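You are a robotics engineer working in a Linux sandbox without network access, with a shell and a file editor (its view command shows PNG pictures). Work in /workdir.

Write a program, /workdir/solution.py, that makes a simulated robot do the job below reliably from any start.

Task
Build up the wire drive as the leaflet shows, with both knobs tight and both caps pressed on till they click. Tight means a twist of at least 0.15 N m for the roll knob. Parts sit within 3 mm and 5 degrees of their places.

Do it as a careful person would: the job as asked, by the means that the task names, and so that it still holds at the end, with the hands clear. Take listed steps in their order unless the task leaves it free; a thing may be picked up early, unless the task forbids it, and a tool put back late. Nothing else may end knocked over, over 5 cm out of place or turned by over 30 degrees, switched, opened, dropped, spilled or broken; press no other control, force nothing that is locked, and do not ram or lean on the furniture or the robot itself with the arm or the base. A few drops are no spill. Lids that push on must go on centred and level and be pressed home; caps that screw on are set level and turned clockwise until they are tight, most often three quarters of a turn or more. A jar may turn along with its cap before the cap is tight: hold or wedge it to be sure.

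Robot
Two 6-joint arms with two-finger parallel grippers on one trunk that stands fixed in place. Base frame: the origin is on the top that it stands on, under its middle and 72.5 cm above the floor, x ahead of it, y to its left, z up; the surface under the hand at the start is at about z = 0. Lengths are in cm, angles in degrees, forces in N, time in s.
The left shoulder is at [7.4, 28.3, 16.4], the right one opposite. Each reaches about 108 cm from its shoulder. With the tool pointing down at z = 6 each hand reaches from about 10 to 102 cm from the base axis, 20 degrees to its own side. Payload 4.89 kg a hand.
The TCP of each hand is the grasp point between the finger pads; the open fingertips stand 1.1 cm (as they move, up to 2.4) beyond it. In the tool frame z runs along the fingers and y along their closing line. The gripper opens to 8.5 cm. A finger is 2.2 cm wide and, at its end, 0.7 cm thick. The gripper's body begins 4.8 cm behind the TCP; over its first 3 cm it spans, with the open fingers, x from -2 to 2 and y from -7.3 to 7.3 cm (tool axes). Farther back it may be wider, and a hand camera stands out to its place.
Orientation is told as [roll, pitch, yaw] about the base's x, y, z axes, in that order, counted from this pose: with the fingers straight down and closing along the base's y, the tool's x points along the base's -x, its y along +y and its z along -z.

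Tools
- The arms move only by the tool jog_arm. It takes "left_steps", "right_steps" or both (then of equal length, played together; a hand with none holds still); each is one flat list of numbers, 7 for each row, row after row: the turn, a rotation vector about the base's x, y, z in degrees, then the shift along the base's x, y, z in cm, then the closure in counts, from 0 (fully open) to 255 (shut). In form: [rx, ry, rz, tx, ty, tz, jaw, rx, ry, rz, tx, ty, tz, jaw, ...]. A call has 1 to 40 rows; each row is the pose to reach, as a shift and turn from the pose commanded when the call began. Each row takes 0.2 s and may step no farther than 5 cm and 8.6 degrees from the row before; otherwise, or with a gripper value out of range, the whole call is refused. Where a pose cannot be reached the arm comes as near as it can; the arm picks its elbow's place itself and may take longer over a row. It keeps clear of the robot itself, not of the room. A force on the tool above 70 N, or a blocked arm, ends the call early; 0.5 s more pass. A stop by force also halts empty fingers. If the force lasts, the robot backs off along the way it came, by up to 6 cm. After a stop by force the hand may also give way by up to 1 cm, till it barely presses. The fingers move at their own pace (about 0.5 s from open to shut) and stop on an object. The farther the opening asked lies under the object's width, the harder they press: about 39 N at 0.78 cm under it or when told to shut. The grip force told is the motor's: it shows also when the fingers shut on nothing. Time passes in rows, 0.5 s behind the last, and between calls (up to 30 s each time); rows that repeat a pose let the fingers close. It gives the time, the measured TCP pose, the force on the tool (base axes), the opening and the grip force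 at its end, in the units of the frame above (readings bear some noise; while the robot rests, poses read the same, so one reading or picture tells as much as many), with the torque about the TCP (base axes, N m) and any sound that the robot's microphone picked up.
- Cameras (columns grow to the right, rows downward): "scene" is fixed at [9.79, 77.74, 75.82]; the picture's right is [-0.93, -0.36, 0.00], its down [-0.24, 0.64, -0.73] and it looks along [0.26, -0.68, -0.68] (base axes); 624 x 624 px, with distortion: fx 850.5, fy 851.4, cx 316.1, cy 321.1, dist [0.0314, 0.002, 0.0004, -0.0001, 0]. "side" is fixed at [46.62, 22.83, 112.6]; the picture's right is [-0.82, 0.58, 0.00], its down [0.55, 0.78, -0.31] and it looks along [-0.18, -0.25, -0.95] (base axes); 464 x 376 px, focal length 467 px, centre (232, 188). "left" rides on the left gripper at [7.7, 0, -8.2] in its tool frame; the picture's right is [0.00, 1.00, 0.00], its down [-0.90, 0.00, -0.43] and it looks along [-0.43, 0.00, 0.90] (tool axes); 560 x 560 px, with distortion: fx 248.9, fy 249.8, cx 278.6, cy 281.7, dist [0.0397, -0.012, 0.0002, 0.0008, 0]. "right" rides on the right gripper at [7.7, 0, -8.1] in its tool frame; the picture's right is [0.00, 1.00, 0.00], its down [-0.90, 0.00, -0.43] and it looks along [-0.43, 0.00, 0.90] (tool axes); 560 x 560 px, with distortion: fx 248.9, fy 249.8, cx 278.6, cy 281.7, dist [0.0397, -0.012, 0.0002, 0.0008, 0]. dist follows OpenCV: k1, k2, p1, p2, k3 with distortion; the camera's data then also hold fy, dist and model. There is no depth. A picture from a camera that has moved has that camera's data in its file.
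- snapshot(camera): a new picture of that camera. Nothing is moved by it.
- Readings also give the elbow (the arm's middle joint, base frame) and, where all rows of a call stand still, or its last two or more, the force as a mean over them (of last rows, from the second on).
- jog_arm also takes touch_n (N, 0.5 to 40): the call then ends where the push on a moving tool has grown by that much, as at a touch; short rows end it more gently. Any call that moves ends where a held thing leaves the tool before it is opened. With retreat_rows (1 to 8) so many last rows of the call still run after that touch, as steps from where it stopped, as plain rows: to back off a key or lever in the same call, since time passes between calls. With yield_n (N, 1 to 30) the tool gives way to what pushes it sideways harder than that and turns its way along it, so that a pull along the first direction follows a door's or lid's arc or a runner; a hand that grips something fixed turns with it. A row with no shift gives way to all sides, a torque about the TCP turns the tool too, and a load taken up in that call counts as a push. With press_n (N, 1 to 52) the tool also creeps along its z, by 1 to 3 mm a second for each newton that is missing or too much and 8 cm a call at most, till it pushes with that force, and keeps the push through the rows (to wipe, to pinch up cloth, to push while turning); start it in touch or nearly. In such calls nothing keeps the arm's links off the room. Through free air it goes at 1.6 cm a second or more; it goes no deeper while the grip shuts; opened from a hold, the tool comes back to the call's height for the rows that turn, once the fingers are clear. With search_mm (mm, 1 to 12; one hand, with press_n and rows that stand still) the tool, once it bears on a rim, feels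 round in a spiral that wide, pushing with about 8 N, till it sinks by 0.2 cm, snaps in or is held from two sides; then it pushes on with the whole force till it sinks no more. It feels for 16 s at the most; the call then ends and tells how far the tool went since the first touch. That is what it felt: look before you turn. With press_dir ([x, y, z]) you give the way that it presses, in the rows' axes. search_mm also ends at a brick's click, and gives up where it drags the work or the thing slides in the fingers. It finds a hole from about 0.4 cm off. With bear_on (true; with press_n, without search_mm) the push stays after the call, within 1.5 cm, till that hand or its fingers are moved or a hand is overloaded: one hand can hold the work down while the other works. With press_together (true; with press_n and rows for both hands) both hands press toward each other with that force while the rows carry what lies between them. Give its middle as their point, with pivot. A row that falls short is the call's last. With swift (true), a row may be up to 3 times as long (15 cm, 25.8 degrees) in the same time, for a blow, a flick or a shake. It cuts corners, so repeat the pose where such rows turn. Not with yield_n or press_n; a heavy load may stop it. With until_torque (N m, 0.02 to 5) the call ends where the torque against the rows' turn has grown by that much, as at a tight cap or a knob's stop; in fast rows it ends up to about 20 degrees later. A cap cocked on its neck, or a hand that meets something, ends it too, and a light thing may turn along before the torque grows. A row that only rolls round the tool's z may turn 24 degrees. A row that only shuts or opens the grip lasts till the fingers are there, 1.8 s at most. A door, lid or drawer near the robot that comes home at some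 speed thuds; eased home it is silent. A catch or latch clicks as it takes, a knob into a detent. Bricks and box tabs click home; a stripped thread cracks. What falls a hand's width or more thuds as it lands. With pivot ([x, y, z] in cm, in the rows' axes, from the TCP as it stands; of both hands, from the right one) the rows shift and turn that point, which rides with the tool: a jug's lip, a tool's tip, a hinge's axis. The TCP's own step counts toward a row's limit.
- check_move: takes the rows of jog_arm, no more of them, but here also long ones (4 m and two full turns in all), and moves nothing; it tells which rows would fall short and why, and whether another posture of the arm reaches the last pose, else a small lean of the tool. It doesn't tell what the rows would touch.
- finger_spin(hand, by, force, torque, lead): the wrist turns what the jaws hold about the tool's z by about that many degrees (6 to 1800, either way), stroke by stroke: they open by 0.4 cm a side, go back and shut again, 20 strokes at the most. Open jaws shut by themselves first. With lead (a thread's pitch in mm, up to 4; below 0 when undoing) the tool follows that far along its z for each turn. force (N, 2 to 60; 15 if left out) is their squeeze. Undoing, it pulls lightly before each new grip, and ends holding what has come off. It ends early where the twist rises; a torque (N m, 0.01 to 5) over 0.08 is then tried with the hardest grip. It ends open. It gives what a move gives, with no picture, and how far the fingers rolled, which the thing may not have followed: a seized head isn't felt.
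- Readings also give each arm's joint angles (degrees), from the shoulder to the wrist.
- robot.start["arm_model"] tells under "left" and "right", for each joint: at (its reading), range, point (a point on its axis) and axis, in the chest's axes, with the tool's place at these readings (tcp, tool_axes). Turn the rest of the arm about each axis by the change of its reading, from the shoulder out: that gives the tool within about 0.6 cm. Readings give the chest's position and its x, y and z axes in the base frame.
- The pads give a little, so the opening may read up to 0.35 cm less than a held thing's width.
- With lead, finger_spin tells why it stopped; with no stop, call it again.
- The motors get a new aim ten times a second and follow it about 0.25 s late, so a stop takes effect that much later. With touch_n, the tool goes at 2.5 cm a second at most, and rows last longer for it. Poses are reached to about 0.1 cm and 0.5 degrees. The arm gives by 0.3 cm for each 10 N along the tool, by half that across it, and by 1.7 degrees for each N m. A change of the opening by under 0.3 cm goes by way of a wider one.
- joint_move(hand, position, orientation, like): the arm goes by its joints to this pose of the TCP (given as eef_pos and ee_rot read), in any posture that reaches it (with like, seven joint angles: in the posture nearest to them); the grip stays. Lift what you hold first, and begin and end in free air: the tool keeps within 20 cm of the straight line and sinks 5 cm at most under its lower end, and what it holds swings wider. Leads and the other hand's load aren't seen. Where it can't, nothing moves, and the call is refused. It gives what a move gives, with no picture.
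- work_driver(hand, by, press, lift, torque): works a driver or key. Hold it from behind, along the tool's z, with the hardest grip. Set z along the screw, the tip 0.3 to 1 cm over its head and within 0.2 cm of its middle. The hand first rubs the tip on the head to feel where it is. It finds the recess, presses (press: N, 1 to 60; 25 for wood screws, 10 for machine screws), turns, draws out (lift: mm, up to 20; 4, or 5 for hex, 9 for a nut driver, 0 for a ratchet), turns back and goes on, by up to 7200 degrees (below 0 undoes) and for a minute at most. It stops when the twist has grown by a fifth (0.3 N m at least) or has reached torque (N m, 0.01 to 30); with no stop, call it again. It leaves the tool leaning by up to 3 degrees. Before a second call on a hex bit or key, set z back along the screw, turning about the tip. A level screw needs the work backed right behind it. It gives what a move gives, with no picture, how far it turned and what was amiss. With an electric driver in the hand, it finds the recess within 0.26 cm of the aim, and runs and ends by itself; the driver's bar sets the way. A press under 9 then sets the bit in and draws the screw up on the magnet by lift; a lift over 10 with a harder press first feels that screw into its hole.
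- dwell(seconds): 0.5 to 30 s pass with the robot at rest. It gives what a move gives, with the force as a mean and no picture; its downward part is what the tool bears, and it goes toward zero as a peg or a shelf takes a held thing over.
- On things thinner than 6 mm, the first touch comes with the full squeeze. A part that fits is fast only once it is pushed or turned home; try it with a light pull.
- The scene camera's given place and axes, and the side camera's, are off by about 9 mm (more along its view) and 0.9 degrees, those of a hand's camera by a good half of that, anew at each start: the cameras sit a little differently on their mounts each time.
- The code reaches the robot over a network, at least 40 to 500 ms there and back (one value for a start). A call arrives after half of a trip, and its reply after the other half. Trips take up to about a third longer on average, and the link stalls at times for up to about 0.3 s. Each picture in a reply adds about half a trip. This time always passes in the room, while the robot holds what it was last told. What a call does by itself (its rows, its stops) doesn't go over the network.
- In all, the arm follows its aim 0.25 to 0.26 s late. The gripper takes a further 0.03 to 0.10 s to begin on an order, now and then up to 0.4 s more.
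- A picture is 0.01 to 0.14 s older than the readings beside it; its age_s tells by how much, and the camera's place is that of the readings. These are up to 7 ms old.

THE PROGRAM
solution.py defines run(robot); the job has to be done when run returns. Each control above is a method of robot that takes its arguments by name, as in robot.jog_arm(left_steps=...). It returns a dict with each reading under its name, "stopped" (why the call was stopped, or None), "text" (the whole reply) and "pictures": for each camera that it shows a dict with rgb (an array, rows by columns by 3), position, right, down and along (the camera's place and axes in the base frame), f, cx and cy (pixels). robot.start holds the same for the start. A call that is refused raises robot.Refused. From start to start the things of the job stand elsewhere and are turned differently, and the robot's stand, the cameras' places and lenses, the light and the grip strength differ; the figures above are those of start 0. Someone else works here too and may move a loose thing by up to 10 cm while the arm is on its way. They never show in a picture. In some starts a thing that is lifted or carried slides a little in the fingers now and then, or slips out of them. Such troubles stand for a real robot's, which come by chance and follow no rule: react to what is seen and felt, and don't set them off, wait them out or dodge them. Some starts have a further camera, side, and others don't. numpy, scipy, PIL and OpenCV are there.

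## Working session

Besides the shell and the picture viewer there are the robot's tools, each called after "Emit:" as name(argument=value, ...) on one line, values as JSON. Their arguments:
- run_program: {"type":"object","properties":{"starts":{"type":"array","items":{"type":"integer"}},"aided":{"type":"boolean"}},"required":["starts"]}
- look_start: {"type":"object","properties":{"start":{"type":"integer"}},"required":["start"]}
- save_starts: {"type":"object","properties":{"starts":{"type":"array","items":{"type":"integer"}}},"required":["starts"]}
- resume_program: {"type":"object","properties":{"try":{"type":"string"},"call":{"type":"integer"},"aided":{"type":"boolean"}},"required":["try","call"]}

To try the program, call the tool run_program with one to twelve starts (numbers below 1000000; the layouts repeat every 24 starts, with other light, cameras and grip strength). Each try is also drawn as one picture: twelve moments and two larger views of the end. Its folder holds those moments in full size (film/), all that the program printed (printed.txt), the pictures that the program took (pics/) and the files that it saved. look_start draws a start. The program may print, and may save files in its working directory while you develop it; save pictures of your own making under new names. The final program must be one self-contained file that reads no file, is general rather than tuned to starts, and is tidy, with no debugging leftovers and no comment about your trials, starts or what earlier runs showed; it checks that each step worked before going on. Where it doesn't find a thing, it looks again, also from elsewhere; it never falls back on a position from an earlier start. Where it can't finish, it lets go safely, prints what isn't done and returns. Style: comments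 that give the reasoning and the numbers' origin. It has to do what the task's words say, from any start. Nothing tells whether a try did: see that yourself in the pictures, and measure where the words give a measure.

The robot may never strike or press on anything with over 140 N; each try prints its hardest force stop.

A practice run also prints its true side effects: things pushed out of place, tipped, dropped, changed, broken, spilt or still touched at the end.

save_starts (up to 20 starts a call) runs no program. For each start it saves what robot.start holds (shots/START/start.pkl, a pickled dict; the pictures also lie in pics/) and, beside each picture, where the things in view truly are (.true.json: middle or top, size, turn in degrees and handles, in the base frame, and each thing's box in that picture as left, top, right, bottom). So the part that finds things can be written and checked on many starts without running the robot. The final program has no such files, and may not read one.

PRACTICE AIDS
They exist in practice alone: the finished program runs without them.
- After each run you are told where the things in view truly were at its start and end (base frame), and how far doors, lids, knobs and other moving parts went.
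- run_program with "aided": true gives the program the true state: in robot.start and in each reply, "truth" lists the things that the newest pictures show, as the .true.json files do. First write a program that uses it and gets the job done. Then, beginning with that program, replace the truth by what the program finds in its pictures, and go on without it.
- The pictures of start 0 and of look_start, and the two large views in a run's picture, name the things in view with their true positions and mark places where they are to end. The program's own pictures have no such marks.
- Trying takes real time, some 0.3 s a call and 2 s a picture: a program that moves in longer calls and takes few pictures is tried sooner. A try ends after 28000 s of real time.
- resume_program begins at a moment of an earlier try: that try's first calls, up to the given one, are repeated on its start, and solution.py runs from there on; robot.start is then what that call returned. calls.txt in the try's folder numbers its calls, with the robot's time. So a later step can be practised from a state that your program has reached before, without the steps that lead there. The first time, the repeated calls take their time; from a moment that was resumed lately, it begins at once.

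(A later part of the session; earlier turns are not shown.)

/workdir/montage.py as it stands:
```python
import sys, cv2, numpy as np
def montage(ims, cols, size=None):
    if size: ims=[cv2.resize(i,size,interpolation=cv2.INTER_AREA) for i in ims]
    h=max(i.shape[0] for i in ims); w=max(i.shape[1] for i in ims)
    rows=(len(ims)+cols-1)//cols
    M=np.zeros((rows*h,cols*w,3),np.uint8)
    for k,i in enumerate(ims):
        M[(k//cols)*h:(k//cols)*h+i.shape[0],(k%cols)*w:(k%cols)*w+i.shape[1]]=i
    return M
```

View /workdir/v/scenes0.png

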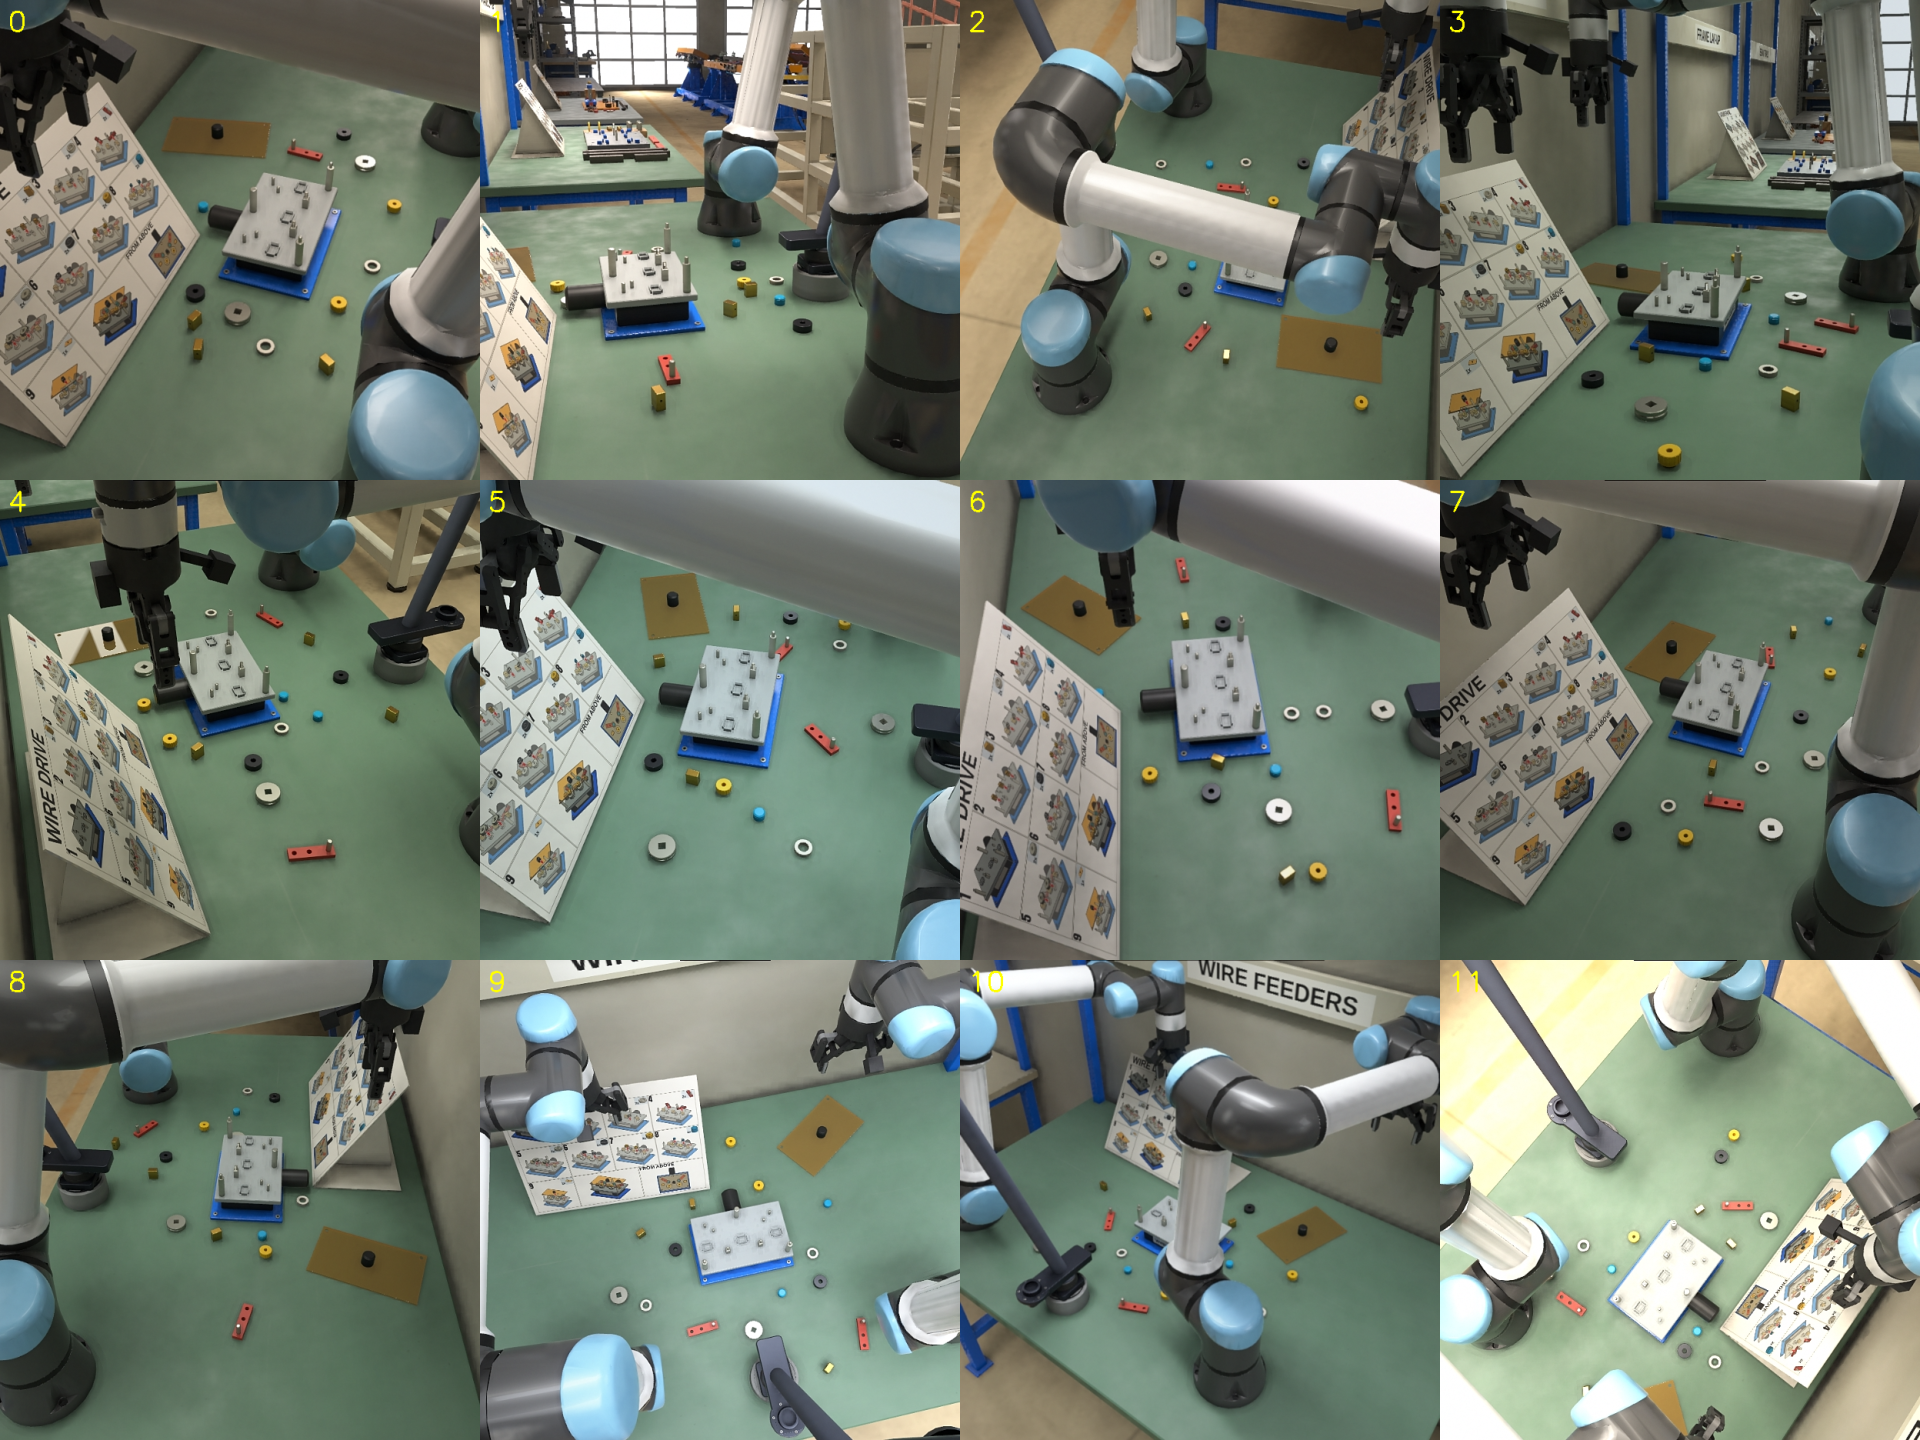

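View /workdir/v/scenes1.png

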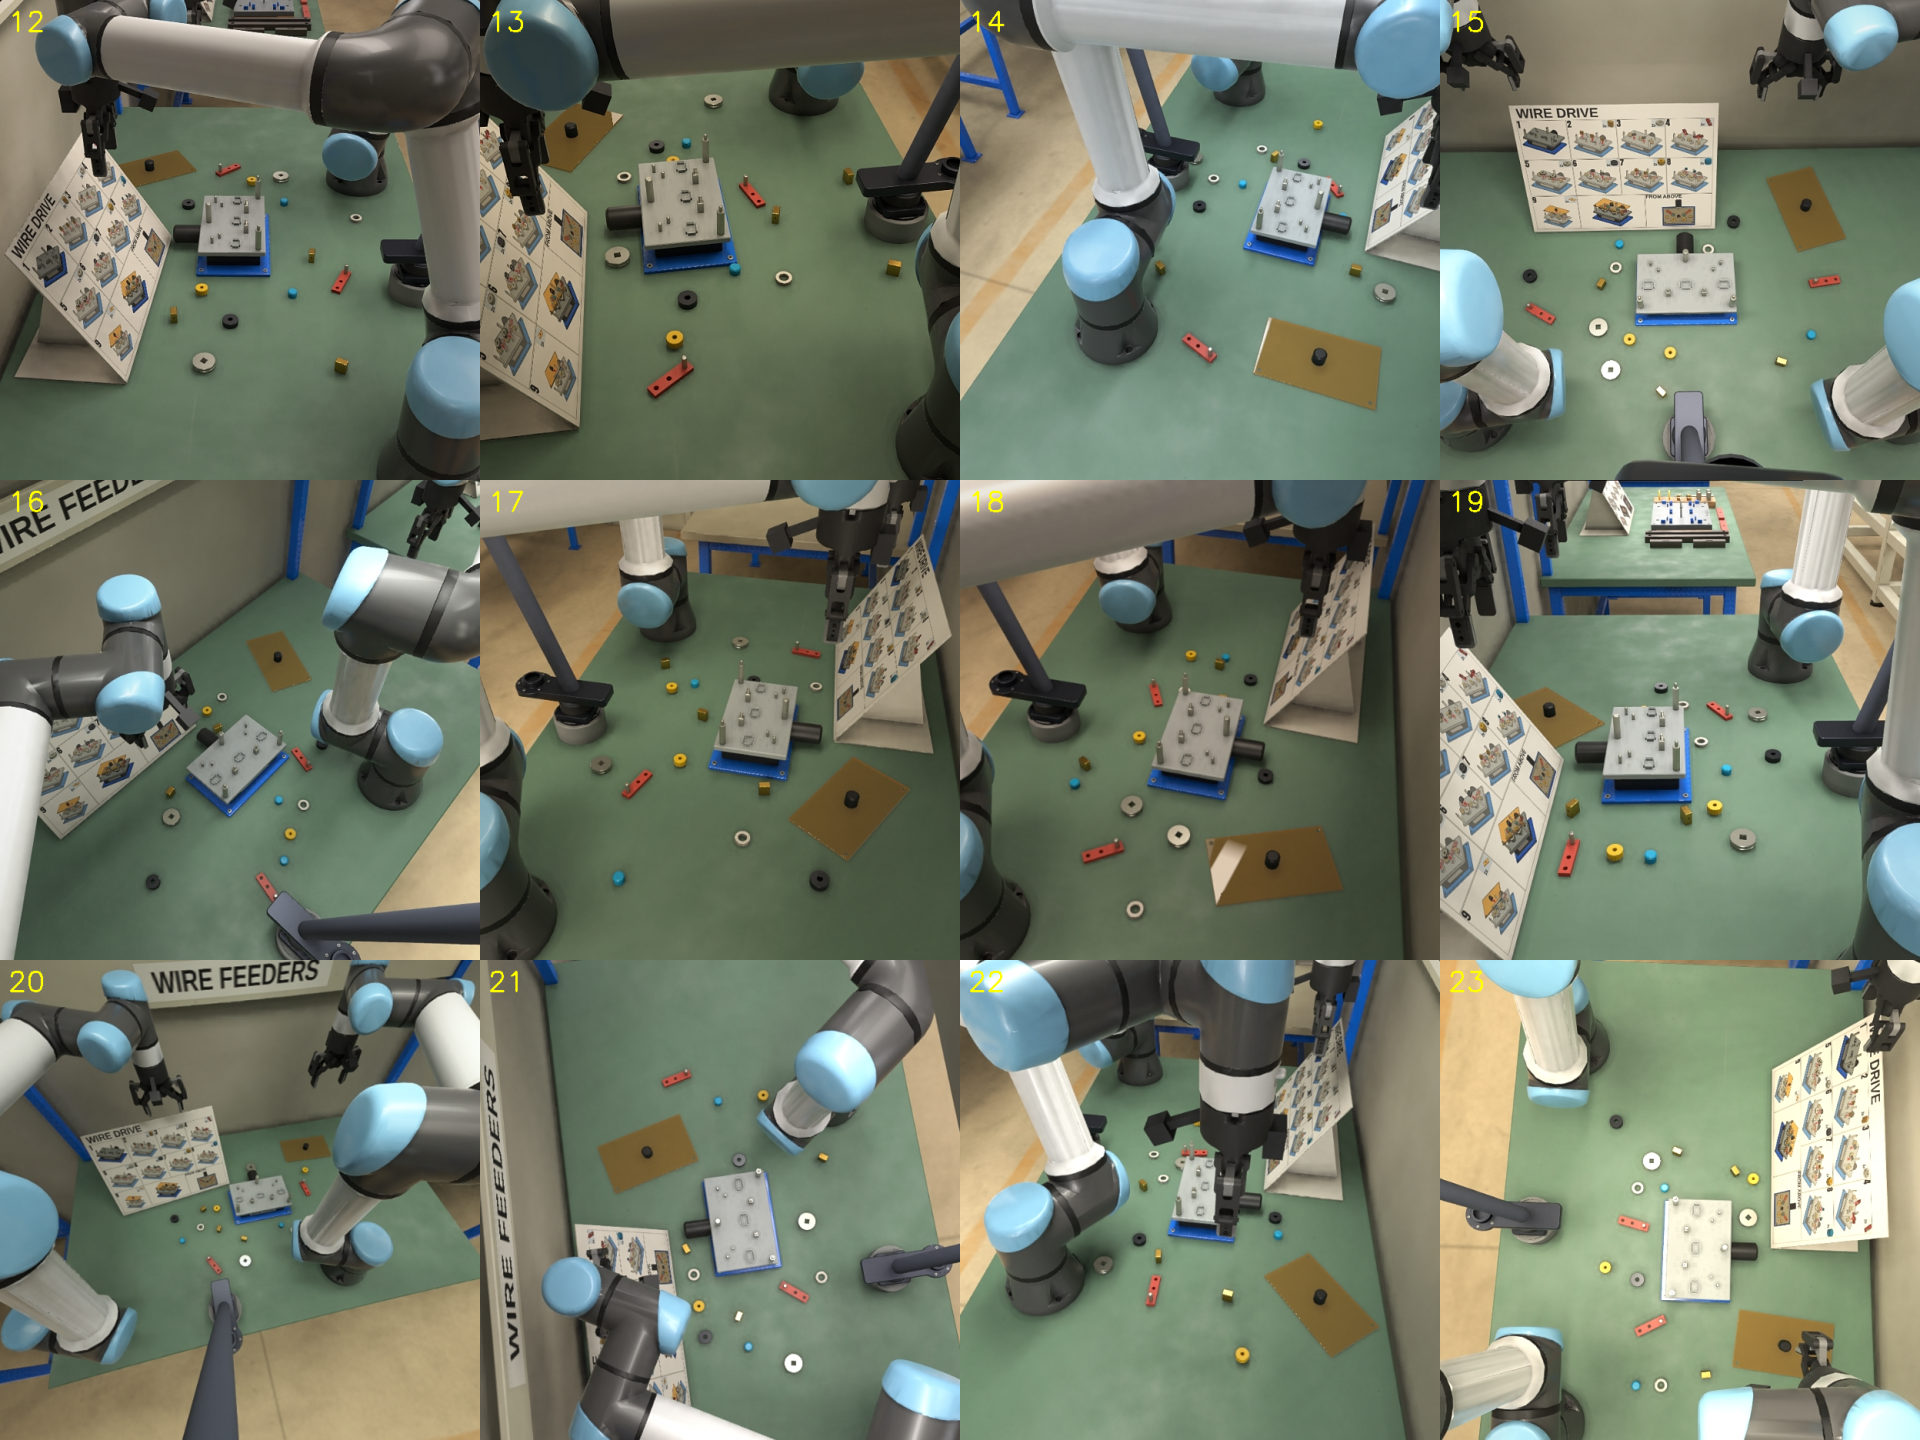

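```bash
cd /workdir; cat > truthlib.py <<'E'
import json,glob,numpy as np
def truth(s):
    out={}
    for f in glob.glob(f'/workdir/shots/{s}/pics/*.true.json'):
        for t in json.load(open(f))['things']:
            out[(t['name'],tuple(t['centre']))]=t
    return list(out.values())
E
python3 -c "
from truthlib import *
import cv2
im=np.full((1000,1500,3),255,np.uint8)
col={'wire guide':(0,140,180),'roll spacer':(180,180,180),'drive roll':(100,100,100),'pressure arm':(0,0,255),'pressure roll':(0,0,0),'drive guard':(0,100,100),'roll knob':(0,220,255),'axle cap':(255,150,0)}
def P(x,y): return (int(750-y*10),int(850-x*10))
for x in range(-10,90,10): cv2.line(im,P(x,-75),P(x,75),(230,230,230)); cv2.putText(im,str(x),P(x,74),0,.5,(0,0,0))
for y in range(-70,80,10): cv2.line(im,P(-15,y),P(85,y),(230,230,230)); cv2.putText(im,str(y),P(-13,y),0,.5,(0,0,0))
cv2.circle(im,P(6,42),75,(0,0,0));cv2.circle(im,P(6,-42),75,(0,0,0))
for s in range(24):
    T=truth(s)
    from collections import Counter
    print(s,len(T),dict(Counter(t['name'] for t in T)), set(t['tilt'] for t in T), set(t['foot_top_z'][0] for t in T))
    dm=min((np.hypot(a['centre'][0]-b['centre'][0],a['centre'][1]-b['centre'][1]),a['name'],b['name']) for a in T for b in T if a is not b)
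    print('   ',dm)
    for t in T:
        cv2.circle(im,P(*t['centre'][:2]),6,col.get(t['name'],(255,0,255)),-1); cv2.putText(im,str(s),P(t['centre'][0],t['centre'][1]-.7),0,.35,(0,0,0))
cv2.imwrite('v/all.png',im)
print(set((t['name'],tuple(t['size'])) for s in range(24) for t in truth(s)))
"
```

```text
0 16 {'wire guide': 3, 'roll spacer': 2, 'drive roll': 2, 'pressure arm': 2, 'pressure roll': 2, 'drive guard': 1, 'roll knob': 2, 'axle cap': 2} {0} {0.0}
    (np.float64(5.323532661682465), 'wire guide', 'wire guide')
1 16 {'wire guide': 3, 'roll spacer': 2, 'drive roll': 2, 'pressure arm': 2, 'pressure roll': 2, 'drive guard': 1, 'roll knob': 2, 'axle cap': 2} {0} {0.0}
    (np.float64(3.901281840626232), 'roll knob', 'wire guide')
2 16 {'wire guide': 3, 'roll spacer': 2, 'drive roll': 2, 'pressure arm': 2, 'pressure roll': 2, 'drive guard': 1, 'roll knob': 2, 'axle cap': 2} {0} {0.0}
    (np.float64(6.300793600809347), 'axle cap', 'pressure roll')
3 16 {'wire guide': 3, 'roll spacer': 2, 'drive roll': 2, 'pressure arm': 2, 'pressure roll': 2, 'drive guard': 1, 'roll knob': 2, 'axle cap': 2} {0} {0.0}
    (np.float64(6.530696746902277), 'roll spacer', 'wire guide')
4 16 {'wire guide': 3, 'roll spacer': 2, 'drive roll': 2, 'pressure arm': 2, 'pressure roll': 2, 'drive guard': 1, 'roll knob': 2, 'axle cap': 2} {0} {0.0}
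    (np.float64(5.597320787662614), 'roll knob', 'wire guide')
5 16 {'wire guide': 3, 'roll spacer': 2, 'drive roll': 2, 'pressure arm': 2, 'pressure roll': 2, 'drive guard': 1, 'roll knob': 2, 'axle cap': 2} {0} {0.0}
    (np.float64(5.063595560468865), 'roll knob', 'wire guide')
6 16 {'wire guide': 3, 'roll spacer': 2, 'drive roll': 2, 'pressure arm': 2, 'pressure roll': 2, 'drive guard': 1, 'roll knob': 2, 'axle cap': 2} {0} {0.0}
    (np.float64(4.504442251822083), 'roll knob', 'wire guide')
7 16 {'wire guide': 3, 'roll spacer': 2, 'drive roll': 2, 'pressure arm': 2, 'pressure roll': 2, 'drive guard': 1, 'roll knob': 2, 'axle cap': 2} {0} {0.0}
    (np.float64(7.144928271158499), 'roll knob', 'roll spacer')
8 16 {'wire guide': 3, 'roll spacer': 2, 'drive roll': 2, 'pressure arm': 2, 'pressure roll': 2, 'drive guard': 1, 'roll knob': 2, 'axle cap': 2} {0} {0.0}
    (np.float64(4.3737855457258075), 'axle cap', 'roll knob')
9 16 {'wire guide': 3, 'roll spacer': 2, 'drive roll': 2, 'pressure arm': 2, 'pressure roll': 2, 'drive guard': 1, 'roll knob': 2, 'axle cap': 2} {0} {0.0}
    (np.float64(6.657326790837297), 'drive roll', 'roll spacer')
10 16 {'wire guide': 3, 'roll spacer': 2, 'drive roll': 1, 'pressure arm': 2, 'pressure roll': 2, 'drive guard': 1, 'roll knob': 2, 'axle cap': 2, 'wire drive leaflet': 1} {0} {0.0}
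    (np.float64(6.212889826803625), 'axle cap', 'roll spacer')
11 16 {'wire guide': 3, 'roll spacer': 2, 'drive roll': 2, 'pressure arm': 2, 'pressure roll': 2, 'drive guard': 1, 'roll knob': 2, 'axle cap': 2} {0} {0.0}
    (np.float64(4.909175083453429), 'axle cap', 'pressure roll')
12 16 {'wire guide': 3, 'roll spacer': 2, 'drive roll': 2, 'pressure arm': 2, 'pressure roll': 2, 'drive guard': 1, 'roll knob': 2, 'axle cap': 2} {0} {0.0}
    (np.float64(5.854912467321779), 'axle cap', 'roll spacer')
13 16 {'wire guide': 3, 'roll spacer': 2, 'drive roll': 2, 'pressure arm': 2, 'pressure roll': 2, 'drive guard': 1, 'roll knob': 2, 'axle cap': 2} {0} {0.0}
    (np.float64(5.907622195096778), 'axle cap', 'pressure roll')
14 16 {'wire guide': 3, 'roll spacer': 2, 'drive roll': 2, 'pressure arm': 2, 'pressure roll': 2, 'drive guard': 1, 'roll knob': 2, 'axle cap': 2} {0} {0.0}
    (np.float64(4.825971404805462), 'roll spacer', 'wire guide')
15 16 {'wire guide': 3, 'roll spacer': 2, 'drive roll': 2, 'pressure arm': 2, 'pressure roll': 2, 'drive guard': 1, 'roll knob': 2, 'axle cap': 2} {0} {0.0}
    (np.float64(5.161395160225579), 'roll spacer', 'wire guide')
16 16 {'wire guide': 3, 'roll spacer': 2, 'drive roll': 2, 'pressure arm': 2, 'pressure roll': 2, 'drive guard': 1, 'roll knob': 2, 'axle cap': 2} {0} {0.0}
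    (np.float64(5.883026432033092), 'axle cap', 'roll spacer')
17 16 {'wire guide': 3, 'roll spacer': 2, 'drive roll': 2, 'pressure arm': 2, 'pressure roll': 2, 'drive guard': 1, 'roll knob': 2, 'axle cap': 2} {0} {0.0}
    (np.float64(5.408326913195984), 'axle cap', 'roll knob')
18 16 {'wire guide': 3, 'roll spacer': 2, 'drive roll': 2, 'pressure arm': 2, 'pressure roll': 2, 'drive guard': 1, 'roll knob': 2, 'axle cap': 2} {0} {0.0}
    (np.float64(3.4205262752974153), 'axle cap', 'wire guide')
19 16 {'wire guide': 3, 'roll spacer': 2, 'drive roll': 2, 'pressure arm': 2, 'pressure roll': 2, 'drive guard': 1, 'roll knob': 2, 'axle cap': 2} {0} {0.0}
    (np.float64(5.056678751908214), 'roll knob', 'wire guide')
20 16 {'wire guide': 3, 'roll spacer': 2, 'drive roll': 2, 'pressure arm': 2, 'pressure roll': 2, 'drive guard': 1, 'roll knob': 2, 'axle cap': 2} {0} {0.0}
    (np.float64(5.0), 'axle cap', 'roll spacer')
21 16 {'wire guide': 3, 'roll spacer': 2, 'drive roll': 2, 'pressure arm': 2, 'pressure roll': 2, 'drive guard': 1, 'roll knob': 2, 'axle cap': 2} {0} {0.0}
    (np.float64(5.953990258641678), 'roll spacer', 'wire guide')
22 16 {'wire guide': 3, 'roll spacer': 2, 'drive roll': 2, 'pressure arm': 2, 'pressure roll': 2, 'drive guard': 1, 'roll knob': 2, 'axle cap': 2} {0} {0.0}
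    (np.float64(5.261178575186362), 'axle cap', 'pressure roll')
23 16 {'wire guide': 3, 'roll spacer': 2, 'drive roll': 2, 'pressure arm': 2, 'pressure roll': 2, 'drive guard': 1, 'roll knob': 2, 'axle cap': 2} {0} {0.0}
    (np.float64(4.4598206241955545), 'roll knob', 'wire guide')
{('roll knob', (2.4, 2.4, 1.6)), ('drive guard', (20.6, 12.0, 2.8)), ('axle cap', (1.8, 1.8, 1.4)), ('pressure arm', (6.8, 1.8, 3.0)), ('pressure roll', (3.0, 3.0, 1.2)), ('drive roll', (4.0, 4.0, 1.2)), ('wire guide', (2.0, 1.2, 2.4)), ('roll spacer', (2.6, 2.6, 0.8)), ('wire drive leaflet', (42.0, 19.3, 26.5))}
```

View /workdir/v/all.png

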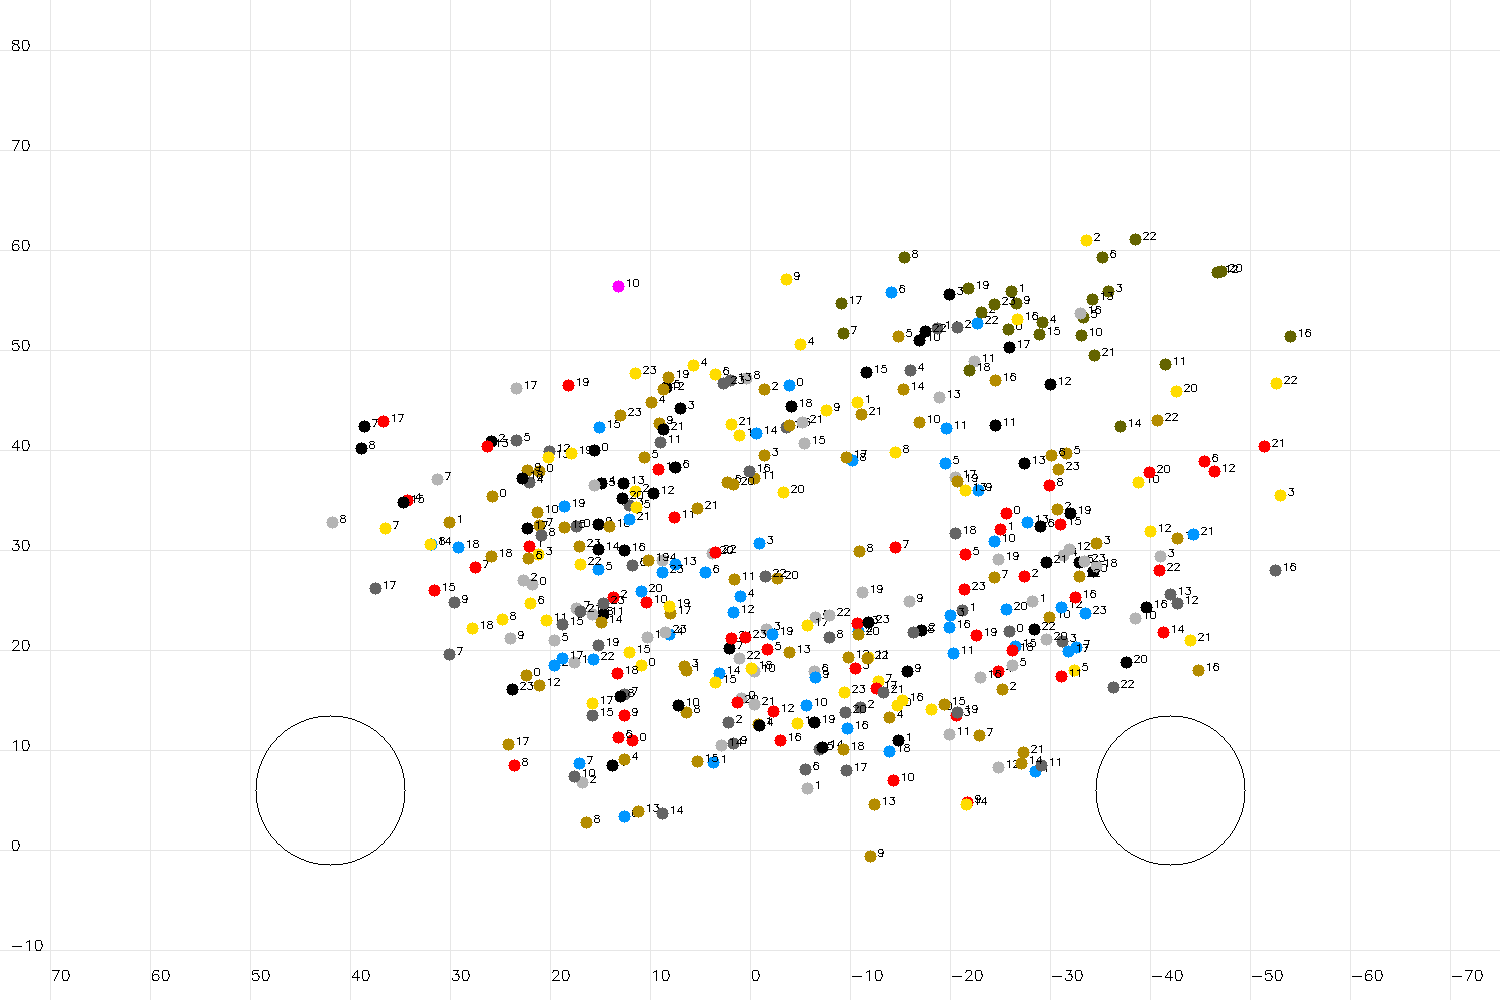

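```bash
cd /workdir; python3 -c "
from truthlib import *
print([t for t in truth(10) if 'leaf' in t['name']])
"
cat > solution.py <<'E'
import numpy as np, pickle
from scipy.spatial.transform import Rotation as Rot
R0=np.diag([-1.,1,-1])
def rot(rpy): return Rot.from_euler('xyz',rpy,degrees=True).as_matrix()@R0
class Arm:
    def __init__(s,robot,name):
        s.r=robot; s.n=name; s.p=np.array(robot.start[name+'_eef_pos']); s.R=rot(robot.start[name+'_ee_rot']); s.jaw=0
    def go(s,p,R,jaw=None,**kw):
        if jaw is not None: s.jaw=jaw
        d=np.array(p)-s.p; rv=Rot.from_matrix(R@s.R.T).as_rotvec(degrees=True)
        n=int(max(1,np.ceil(np.linalg.norm(d)/3),np.ceil(np.linalg.norm(rv)/7)))
        rows=[]
        for i in range(1,n+1): rows+=list(rv*i/n)+list(d*i/n)+[s.jaw]
        rows+=rows[-7:]
        o=s.r.jog_arm(**{s.n+'_steps':[float(x) for x in rows]},**kw)
        s.p=np.array(p,float); s.R=R
        print(s.n,np.round(p,2),o[s.n+'_eef_pos'],o[s.n+'_ee_rot'],o['stopped'],list(o['pictures']), o['time'])
        return o
CAM=np.array([7.7,0,-8.2]); AL=np.array([-.43,0,.9])
def campose(target,dist,rpy):
    R=rot(rpy); c=np.array(target)-dist*(R@AL); return c-R@CAM,R
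def run(robot):
    L=Arm(robot,'left'); Rr=Arm(robot,'right')
    print(robot.start.keys())
    print([a for a in dir(robot)])
    o=Rr.go([40,-30,35],rot([0,0,0]))
    print(o['text']); print(o.keys())
    o=L.go([35,20,35],rot([0,-30,0]))
    o=robot.snapshot(camera='left'); print(o['text']); print(o.keys())
    for z,x in ((19,58.5),(12,54.),):
      for y in (36,26,16,8):
        L.go(*campose([x,y,z],19,[0,-25,0]))
        robot.snapshot(camera='left')
    L.go([35,30,35],rot([0,0,0]))
    Rr.go([30,-10,30],rot([0,0,0]))
    for yaw in (0,45,90,135):
        Rr.go(*campose([31,0,6],19,[0,0,yaw]))
        robot.snapshot(camera='right')
E
```

```text
[{'name': 'wire drive leaflet', 'centre': [56.4, 13.2, 13.3], 'size': [42.0, 19.3, 26.5], 'yaw': -93.0, 'tilt': 0, 'foot_top_z': [0.0, 26.5], 'box': [-5, 152, 563, 422]}]
```

Emit:
run_program(starts=[0], aided=true)

```text
start 0: the program ran to its end; ended at 40 s after 29 calls; force stops 0; side effects: none; picture: runs/003_start0/film.png
truly, at the start (base frame, cm): wire guide middle [35.4, 25.8, 1.2], turned -77.0 degrees; wire guide middle [17.5, 22.4, 1.2], turned -33.0 degrees; wire guide middle [37.9, 21.1, 1.2], turned 71.0 degrees; roll spacer middle [26.6, 21.8, 0.4], turned -59.0 degrees; drive roll middle [32.4, 17.4, 0.6], turned 1.0 degrees; pressure arm middle [11.0, 11.8, 1.5], turned -116.0 degrees; pressure roll middle [40.0, 15.6, 0.6], turned 32.0 degrees; roll spacer middle [15.2, 0.9, 0.4], turned 17.0 degrees; drive roll middle [21.9, -25.9, 0.6], turned -174.0 degrees; pressure arm middle [33.7, -25.6, 1.5], turned 175.0 degrees; pressure roll middle [27.9, -34.3, 0.6], turned 45.0 degrees; drive guard middle [52.1, -25.8, 1.4], turned 12.0 degrees; roll knob middle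 [18.5, 10.9, 0.8], turned 13.0 degrees; axle cap middle [3.4, 12.6, 0.7], turned -160.0 degrees; roll knob middle [14.5, -14.7, 0.8], turned 111.0 degrees; axle cap middle [46.5, -3.9, 0.7], turned 105.0 degrees
truly, at the end (base frame, cm): wire guide middle [35.4, 25.8, 1.2], turned -77.0 degrees; wire guide middle [17.5, 22.4, 1.2], turned -33.0 degrees; wire guide middle [37.9, 21.1, 1.2], turned 71.0 degrees; roll spacer middle [26.6, 21.8, 0.4], turned -59.0 degrees; drive roll middle [32.4, 17.4, 0.6], turned 1.0 degrees; pressure arm middle [11.0, 11.8, 1.5], turned -116.0 degrees; pressure roll middle [40.0, 15.6, 0.6], turned 32.0 degrees; roll spacer middle [15.2, 0.9, 0.4], turned 17.0 degrees; drive roll middle [21.9, -25.9, 0.6], turned -174.0 degrees; pressure arm middle [33.7, -25.6, 1.5], turned 175.0 degrees; pressure roll middle [27.9, -34.3, 0.6], turned 45.0 degrees; drive guard middle [52.1, -25.8, 1.4], turned 12.0 degrees; roll knob middle [18.5, 10.9, 0.8], turned 13.0 degrees; axle cap middle [3.4, 12.6, 0.7], turned -160.0 degrees; roll knob middle [14.5, -14.7, 0.8], turned 111.0 degrees; axle cap middle [46.5, -3.9, 0.7], turned 105.0 degrees
sshook__', '__weakref__', '_answer', '_n', 'start']
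right [ 40 -30  35] [40.19, -30.17, 35.21] [0.1, -0.1, 0.0] None [] 2.3
time: 2.3
left_eef_pos: [45.66, 32.62, 39.15]
left_ee_rot: [0.0, 0.0, 0.0]
left_force: [-0.4, 0.6, 0.6]
left_wrist_torque: [0.04, 0.03, 0.01]
left_finger_gap: 8.52
left_finger_force: 0.0
left_joint angles: [-5.9, -14.1, 0.0, 95.7, 81.6, 90.0, -5.9]
left_elbow: [-4.03, 39.97, 57.7]
right_eef_pos: [40.19, -30.17, 35.21]
right_ee_rot: [0.1, -0.1, 0.0]
right_force: [0.1, 0.1, 0.0]
right_wrist_torque: [0.01, 0.01, -0.03]
right_finger_gap: 8.52
right_finger_force: 0.0
right_joint angles: [-2.7, -21.4, 0.0, 106.4, 85.1, 89.9, -2.7]
right_elbow: [-9.28, -40.33, 55.78]
right joints allow a turn about the tool's z of: [170.0, -170.0]
chest position: [0.01, 0.01, 16.39]
chest axes: [[1.0, -0.0001, 0.0], [0.0001, 1.0, 0.0], [0.0, 0.0, 1.0]]
dict_keys(['stopped', 'text', 'time', 'left_eef_pos', 'left_ee_rot', 'left_force', 'left_wrist_torque', 'left_finger_gap', 'left_finger_force', 'left_joint angles', 'left_elbow', 'right_eef_pos', 'right_ee_rot', 'right_force', 'right_wrist_torque', 'right_finger_gap', 'right_finger_force', 'right_joint angles', 'right_elbow', "right joints allow a turn about the tool's z of", 'chest position', 'chest axes', 'truth', 'pictures'])
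left [35 20 35] [35.18, 19.97, 35.08] [0.0, -30.1, -0.1] None [] 4.4
taken
dict_keys(['stopped', 'text', 'taken', 'truth', 'pictures'])
left [54.31 36.   26.87] [54.11, 35.97, 26.67] [-0.1, -25.1, 0.1] None [] 7.5
left [54.31 26.   26.87] [54.07, 25.96, 26.92] [0.0, -25.2, 0.1] None [] 9.6
left [54.31 16.   26.87] [54.31, 15.89, 26.76] [0.0, -25.2, 0.1] None [] 11.7
left [54.31  8.   26.87] [54.19, 8.16, 26.94] [0.0, -25.2, 0.1] None [] 13.6
left [49.81 36.   19.87] [49.97, 36.01, 19.84] [-0.1, -25.2, 0.1] None [] 16.9
left [49.81 26.   19.87] [49.7, 26.0, 19.95] [0.0, -25.2, 0.1] None [] 18.9
left [49.81 16.   19.87] [49.63, 16.17, 19.8] [0.0, -25.2, 0.1] None [] 21.0
left [49.81  8.   19.87] [49.94, 8.0, 19.9] [0.0, -25.2, 0.1] None [] 23.2
left [35 30 35] [35.14, 29.94, 34.99] [0.0, -0.1, -0.1] None [] 26.8
right [ 30 -10  30] [30.2, -9.97, 30.17] [0.0, -0.1, 0.0] None [] 29.3
right [30.53  0.   14.9 ] [30.35, -0.31, 14.92] [0.0, 0.0, 0.0] None [] 31.6
right [30.67 -0.33 14.9 ] [30.64, -0.3, 14.98] [0.1, 0.0, 45.0] None [] 34.3
right [31.   -0.47 14.9 ] [31.1, -0.49, 14.92] [0.2, 0.0, 90.0] None [] 37.0
right [31.33 -0.33 14.9 ] [31.45, -0.25, 14.91] [0.1, -0.1, 135.0] None [] 39.6
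```

```bash
cd /workdir; ls -R runs/003_start0 | head -80; head -c 1500 runs/003_start0/printed.txt; cat runs/003_start0/calls.txt | head -5
```

```text
runs/003_start0:
calls.txt
film
film.png
pics
printed.txt
solution.py

runs/003_start0/film:
00_0s.png
01_7s.png
02_7s.png
03_14s.png
04_19s.png
05_19s.png
06_27s.png
07_27s.png
08_32s.png
09_37s.png
10_37s.png
11_40s.png

runs/003_start0/pics:
000_left.json
000_left.png
000_right.json
000_right.png
000_scene.json
000_scene.png
000_side.json
000_side.png
003_left.json
003_left.png
006_left.json
006_left.png
008_left.json
008_left.png
010_left.json
010_left.png
013_left.json
013_left.png
015_left.json
015_left.png
018_left.json
018_left.png
020_left.json
020_left.png
022_left.json
022_left.png
027_right.json
027_right.png
030_right.json
030_right.png
033_right.json
033_right.png
035_right.json
035_right.png
dict_keys(['stopped', 'text', 'time', 'left_eef_pos', 'left_ee_rot', 'left_force', 'left_wrist_torque', 'left_finger_gap', 'left_finger_force', 'left_joint angles', 'left_elbow', 'right_eef_pos', 'right_ee_rot', 'right_force', 'right_wrist_torque', 'right_finger_gap', 'right_finger_force', 'right_joint angles', 'right_elbow', 'chest position', 'chest axes', 'truth', 'pictures', 'arm_model'])
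['Refused', '__class__', '__delattr__', '__dict__', '__dir__', '__doc__', '__eq__', '__firstlineno__', '__format__', '__ge__', '__getattr__', '__getattribute__', '__getstate__', '__gt__', '__hash__', '__init__', '__init_subclass__', '__le__', '__lt__', '__module__', '__ne__', '__new__', '__reduce__', '__reduce_ex__', '__repr__', '__setattr__', '__sizeof__', '__static_attributes__', '__str__', '__subclasshook__', '__weakref__', '_answer', '_n', 'start']
right [ 40 -30  35] [40.19, -30.17, 35.21] [0.1, -0.1, 0.0] None [] 2.3
time: 2.3
left_eef_pos: [45.66, 32.62, 39.15]
left_ee_rot: [0.0, 0.0, 0.0]
left_force: [-0.4, 0.6, 0.6]
left_wrist_torque: [0.04, 0.03, 0.01]
left_finger_gap: 8.52
left_finger_force: 0.0
left_joint angles: [-5.9, -14.1, 0.0, 95.7, 81.6, 90.0, -5.9]
left_elbow: [-4.03, 39.97, 57.7]
right_eef_pos: [40.19, -30.17, 35.21]
right_ee_rot: [0.1, -0.1, 0.0]
right_force: [0.1, 0.1, 0.0]
right_wrist_torque: [0.01, 0.01, -0.03]
right_finger_gap: 8.52
right_finger_force: 0.0
right_joint angles: [-2.7, -21.4, 0.0, 106.4, 85.1, 89.9, -2.7]
right_elbow: [-9.28, -40.33, 55.78]
right joi1 2.3 s jog_arm
2 4.4 s jog_arm
3 4.7 s snapshot
4 7.5 s jog_arm
5 7.8 s snapshot
```

View /workdir/runs/003_start0/film.png

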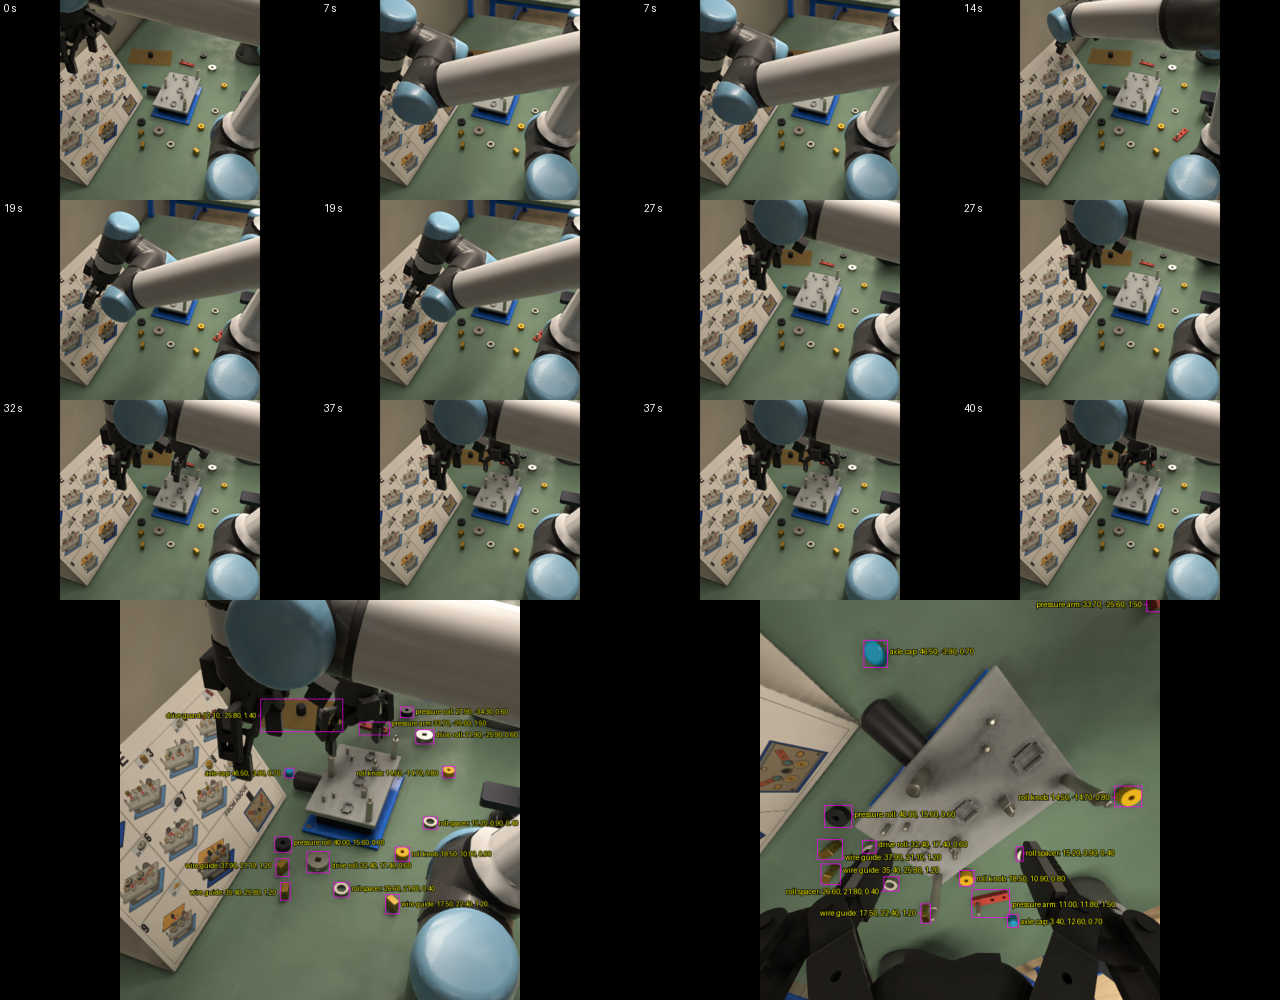

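```bash
cd /workdir; python3 -c "
import cv2
from montage import *
P='runs/003_start0/pics/'
ims=[cv2.imread(P+f'{n:03d}_left.png')[::-1,::-1] for n in (3,6,8,10,13,15,18,20,22)]
cv2.imwrite('v/a.png',montage(ims,3))
ims=[cv2.imread(P+f'{n:03d}_right.png')[::-1,::-1] for n in (27,30,33,35)]
cv2.imwrite('v/b.png',montage([cv2.resize(i,None,fx=1.6,fy=1.6,interpolation=cv2.INTER_CUBIC) for i in ims],2))
"
```

```text
(no output)
```

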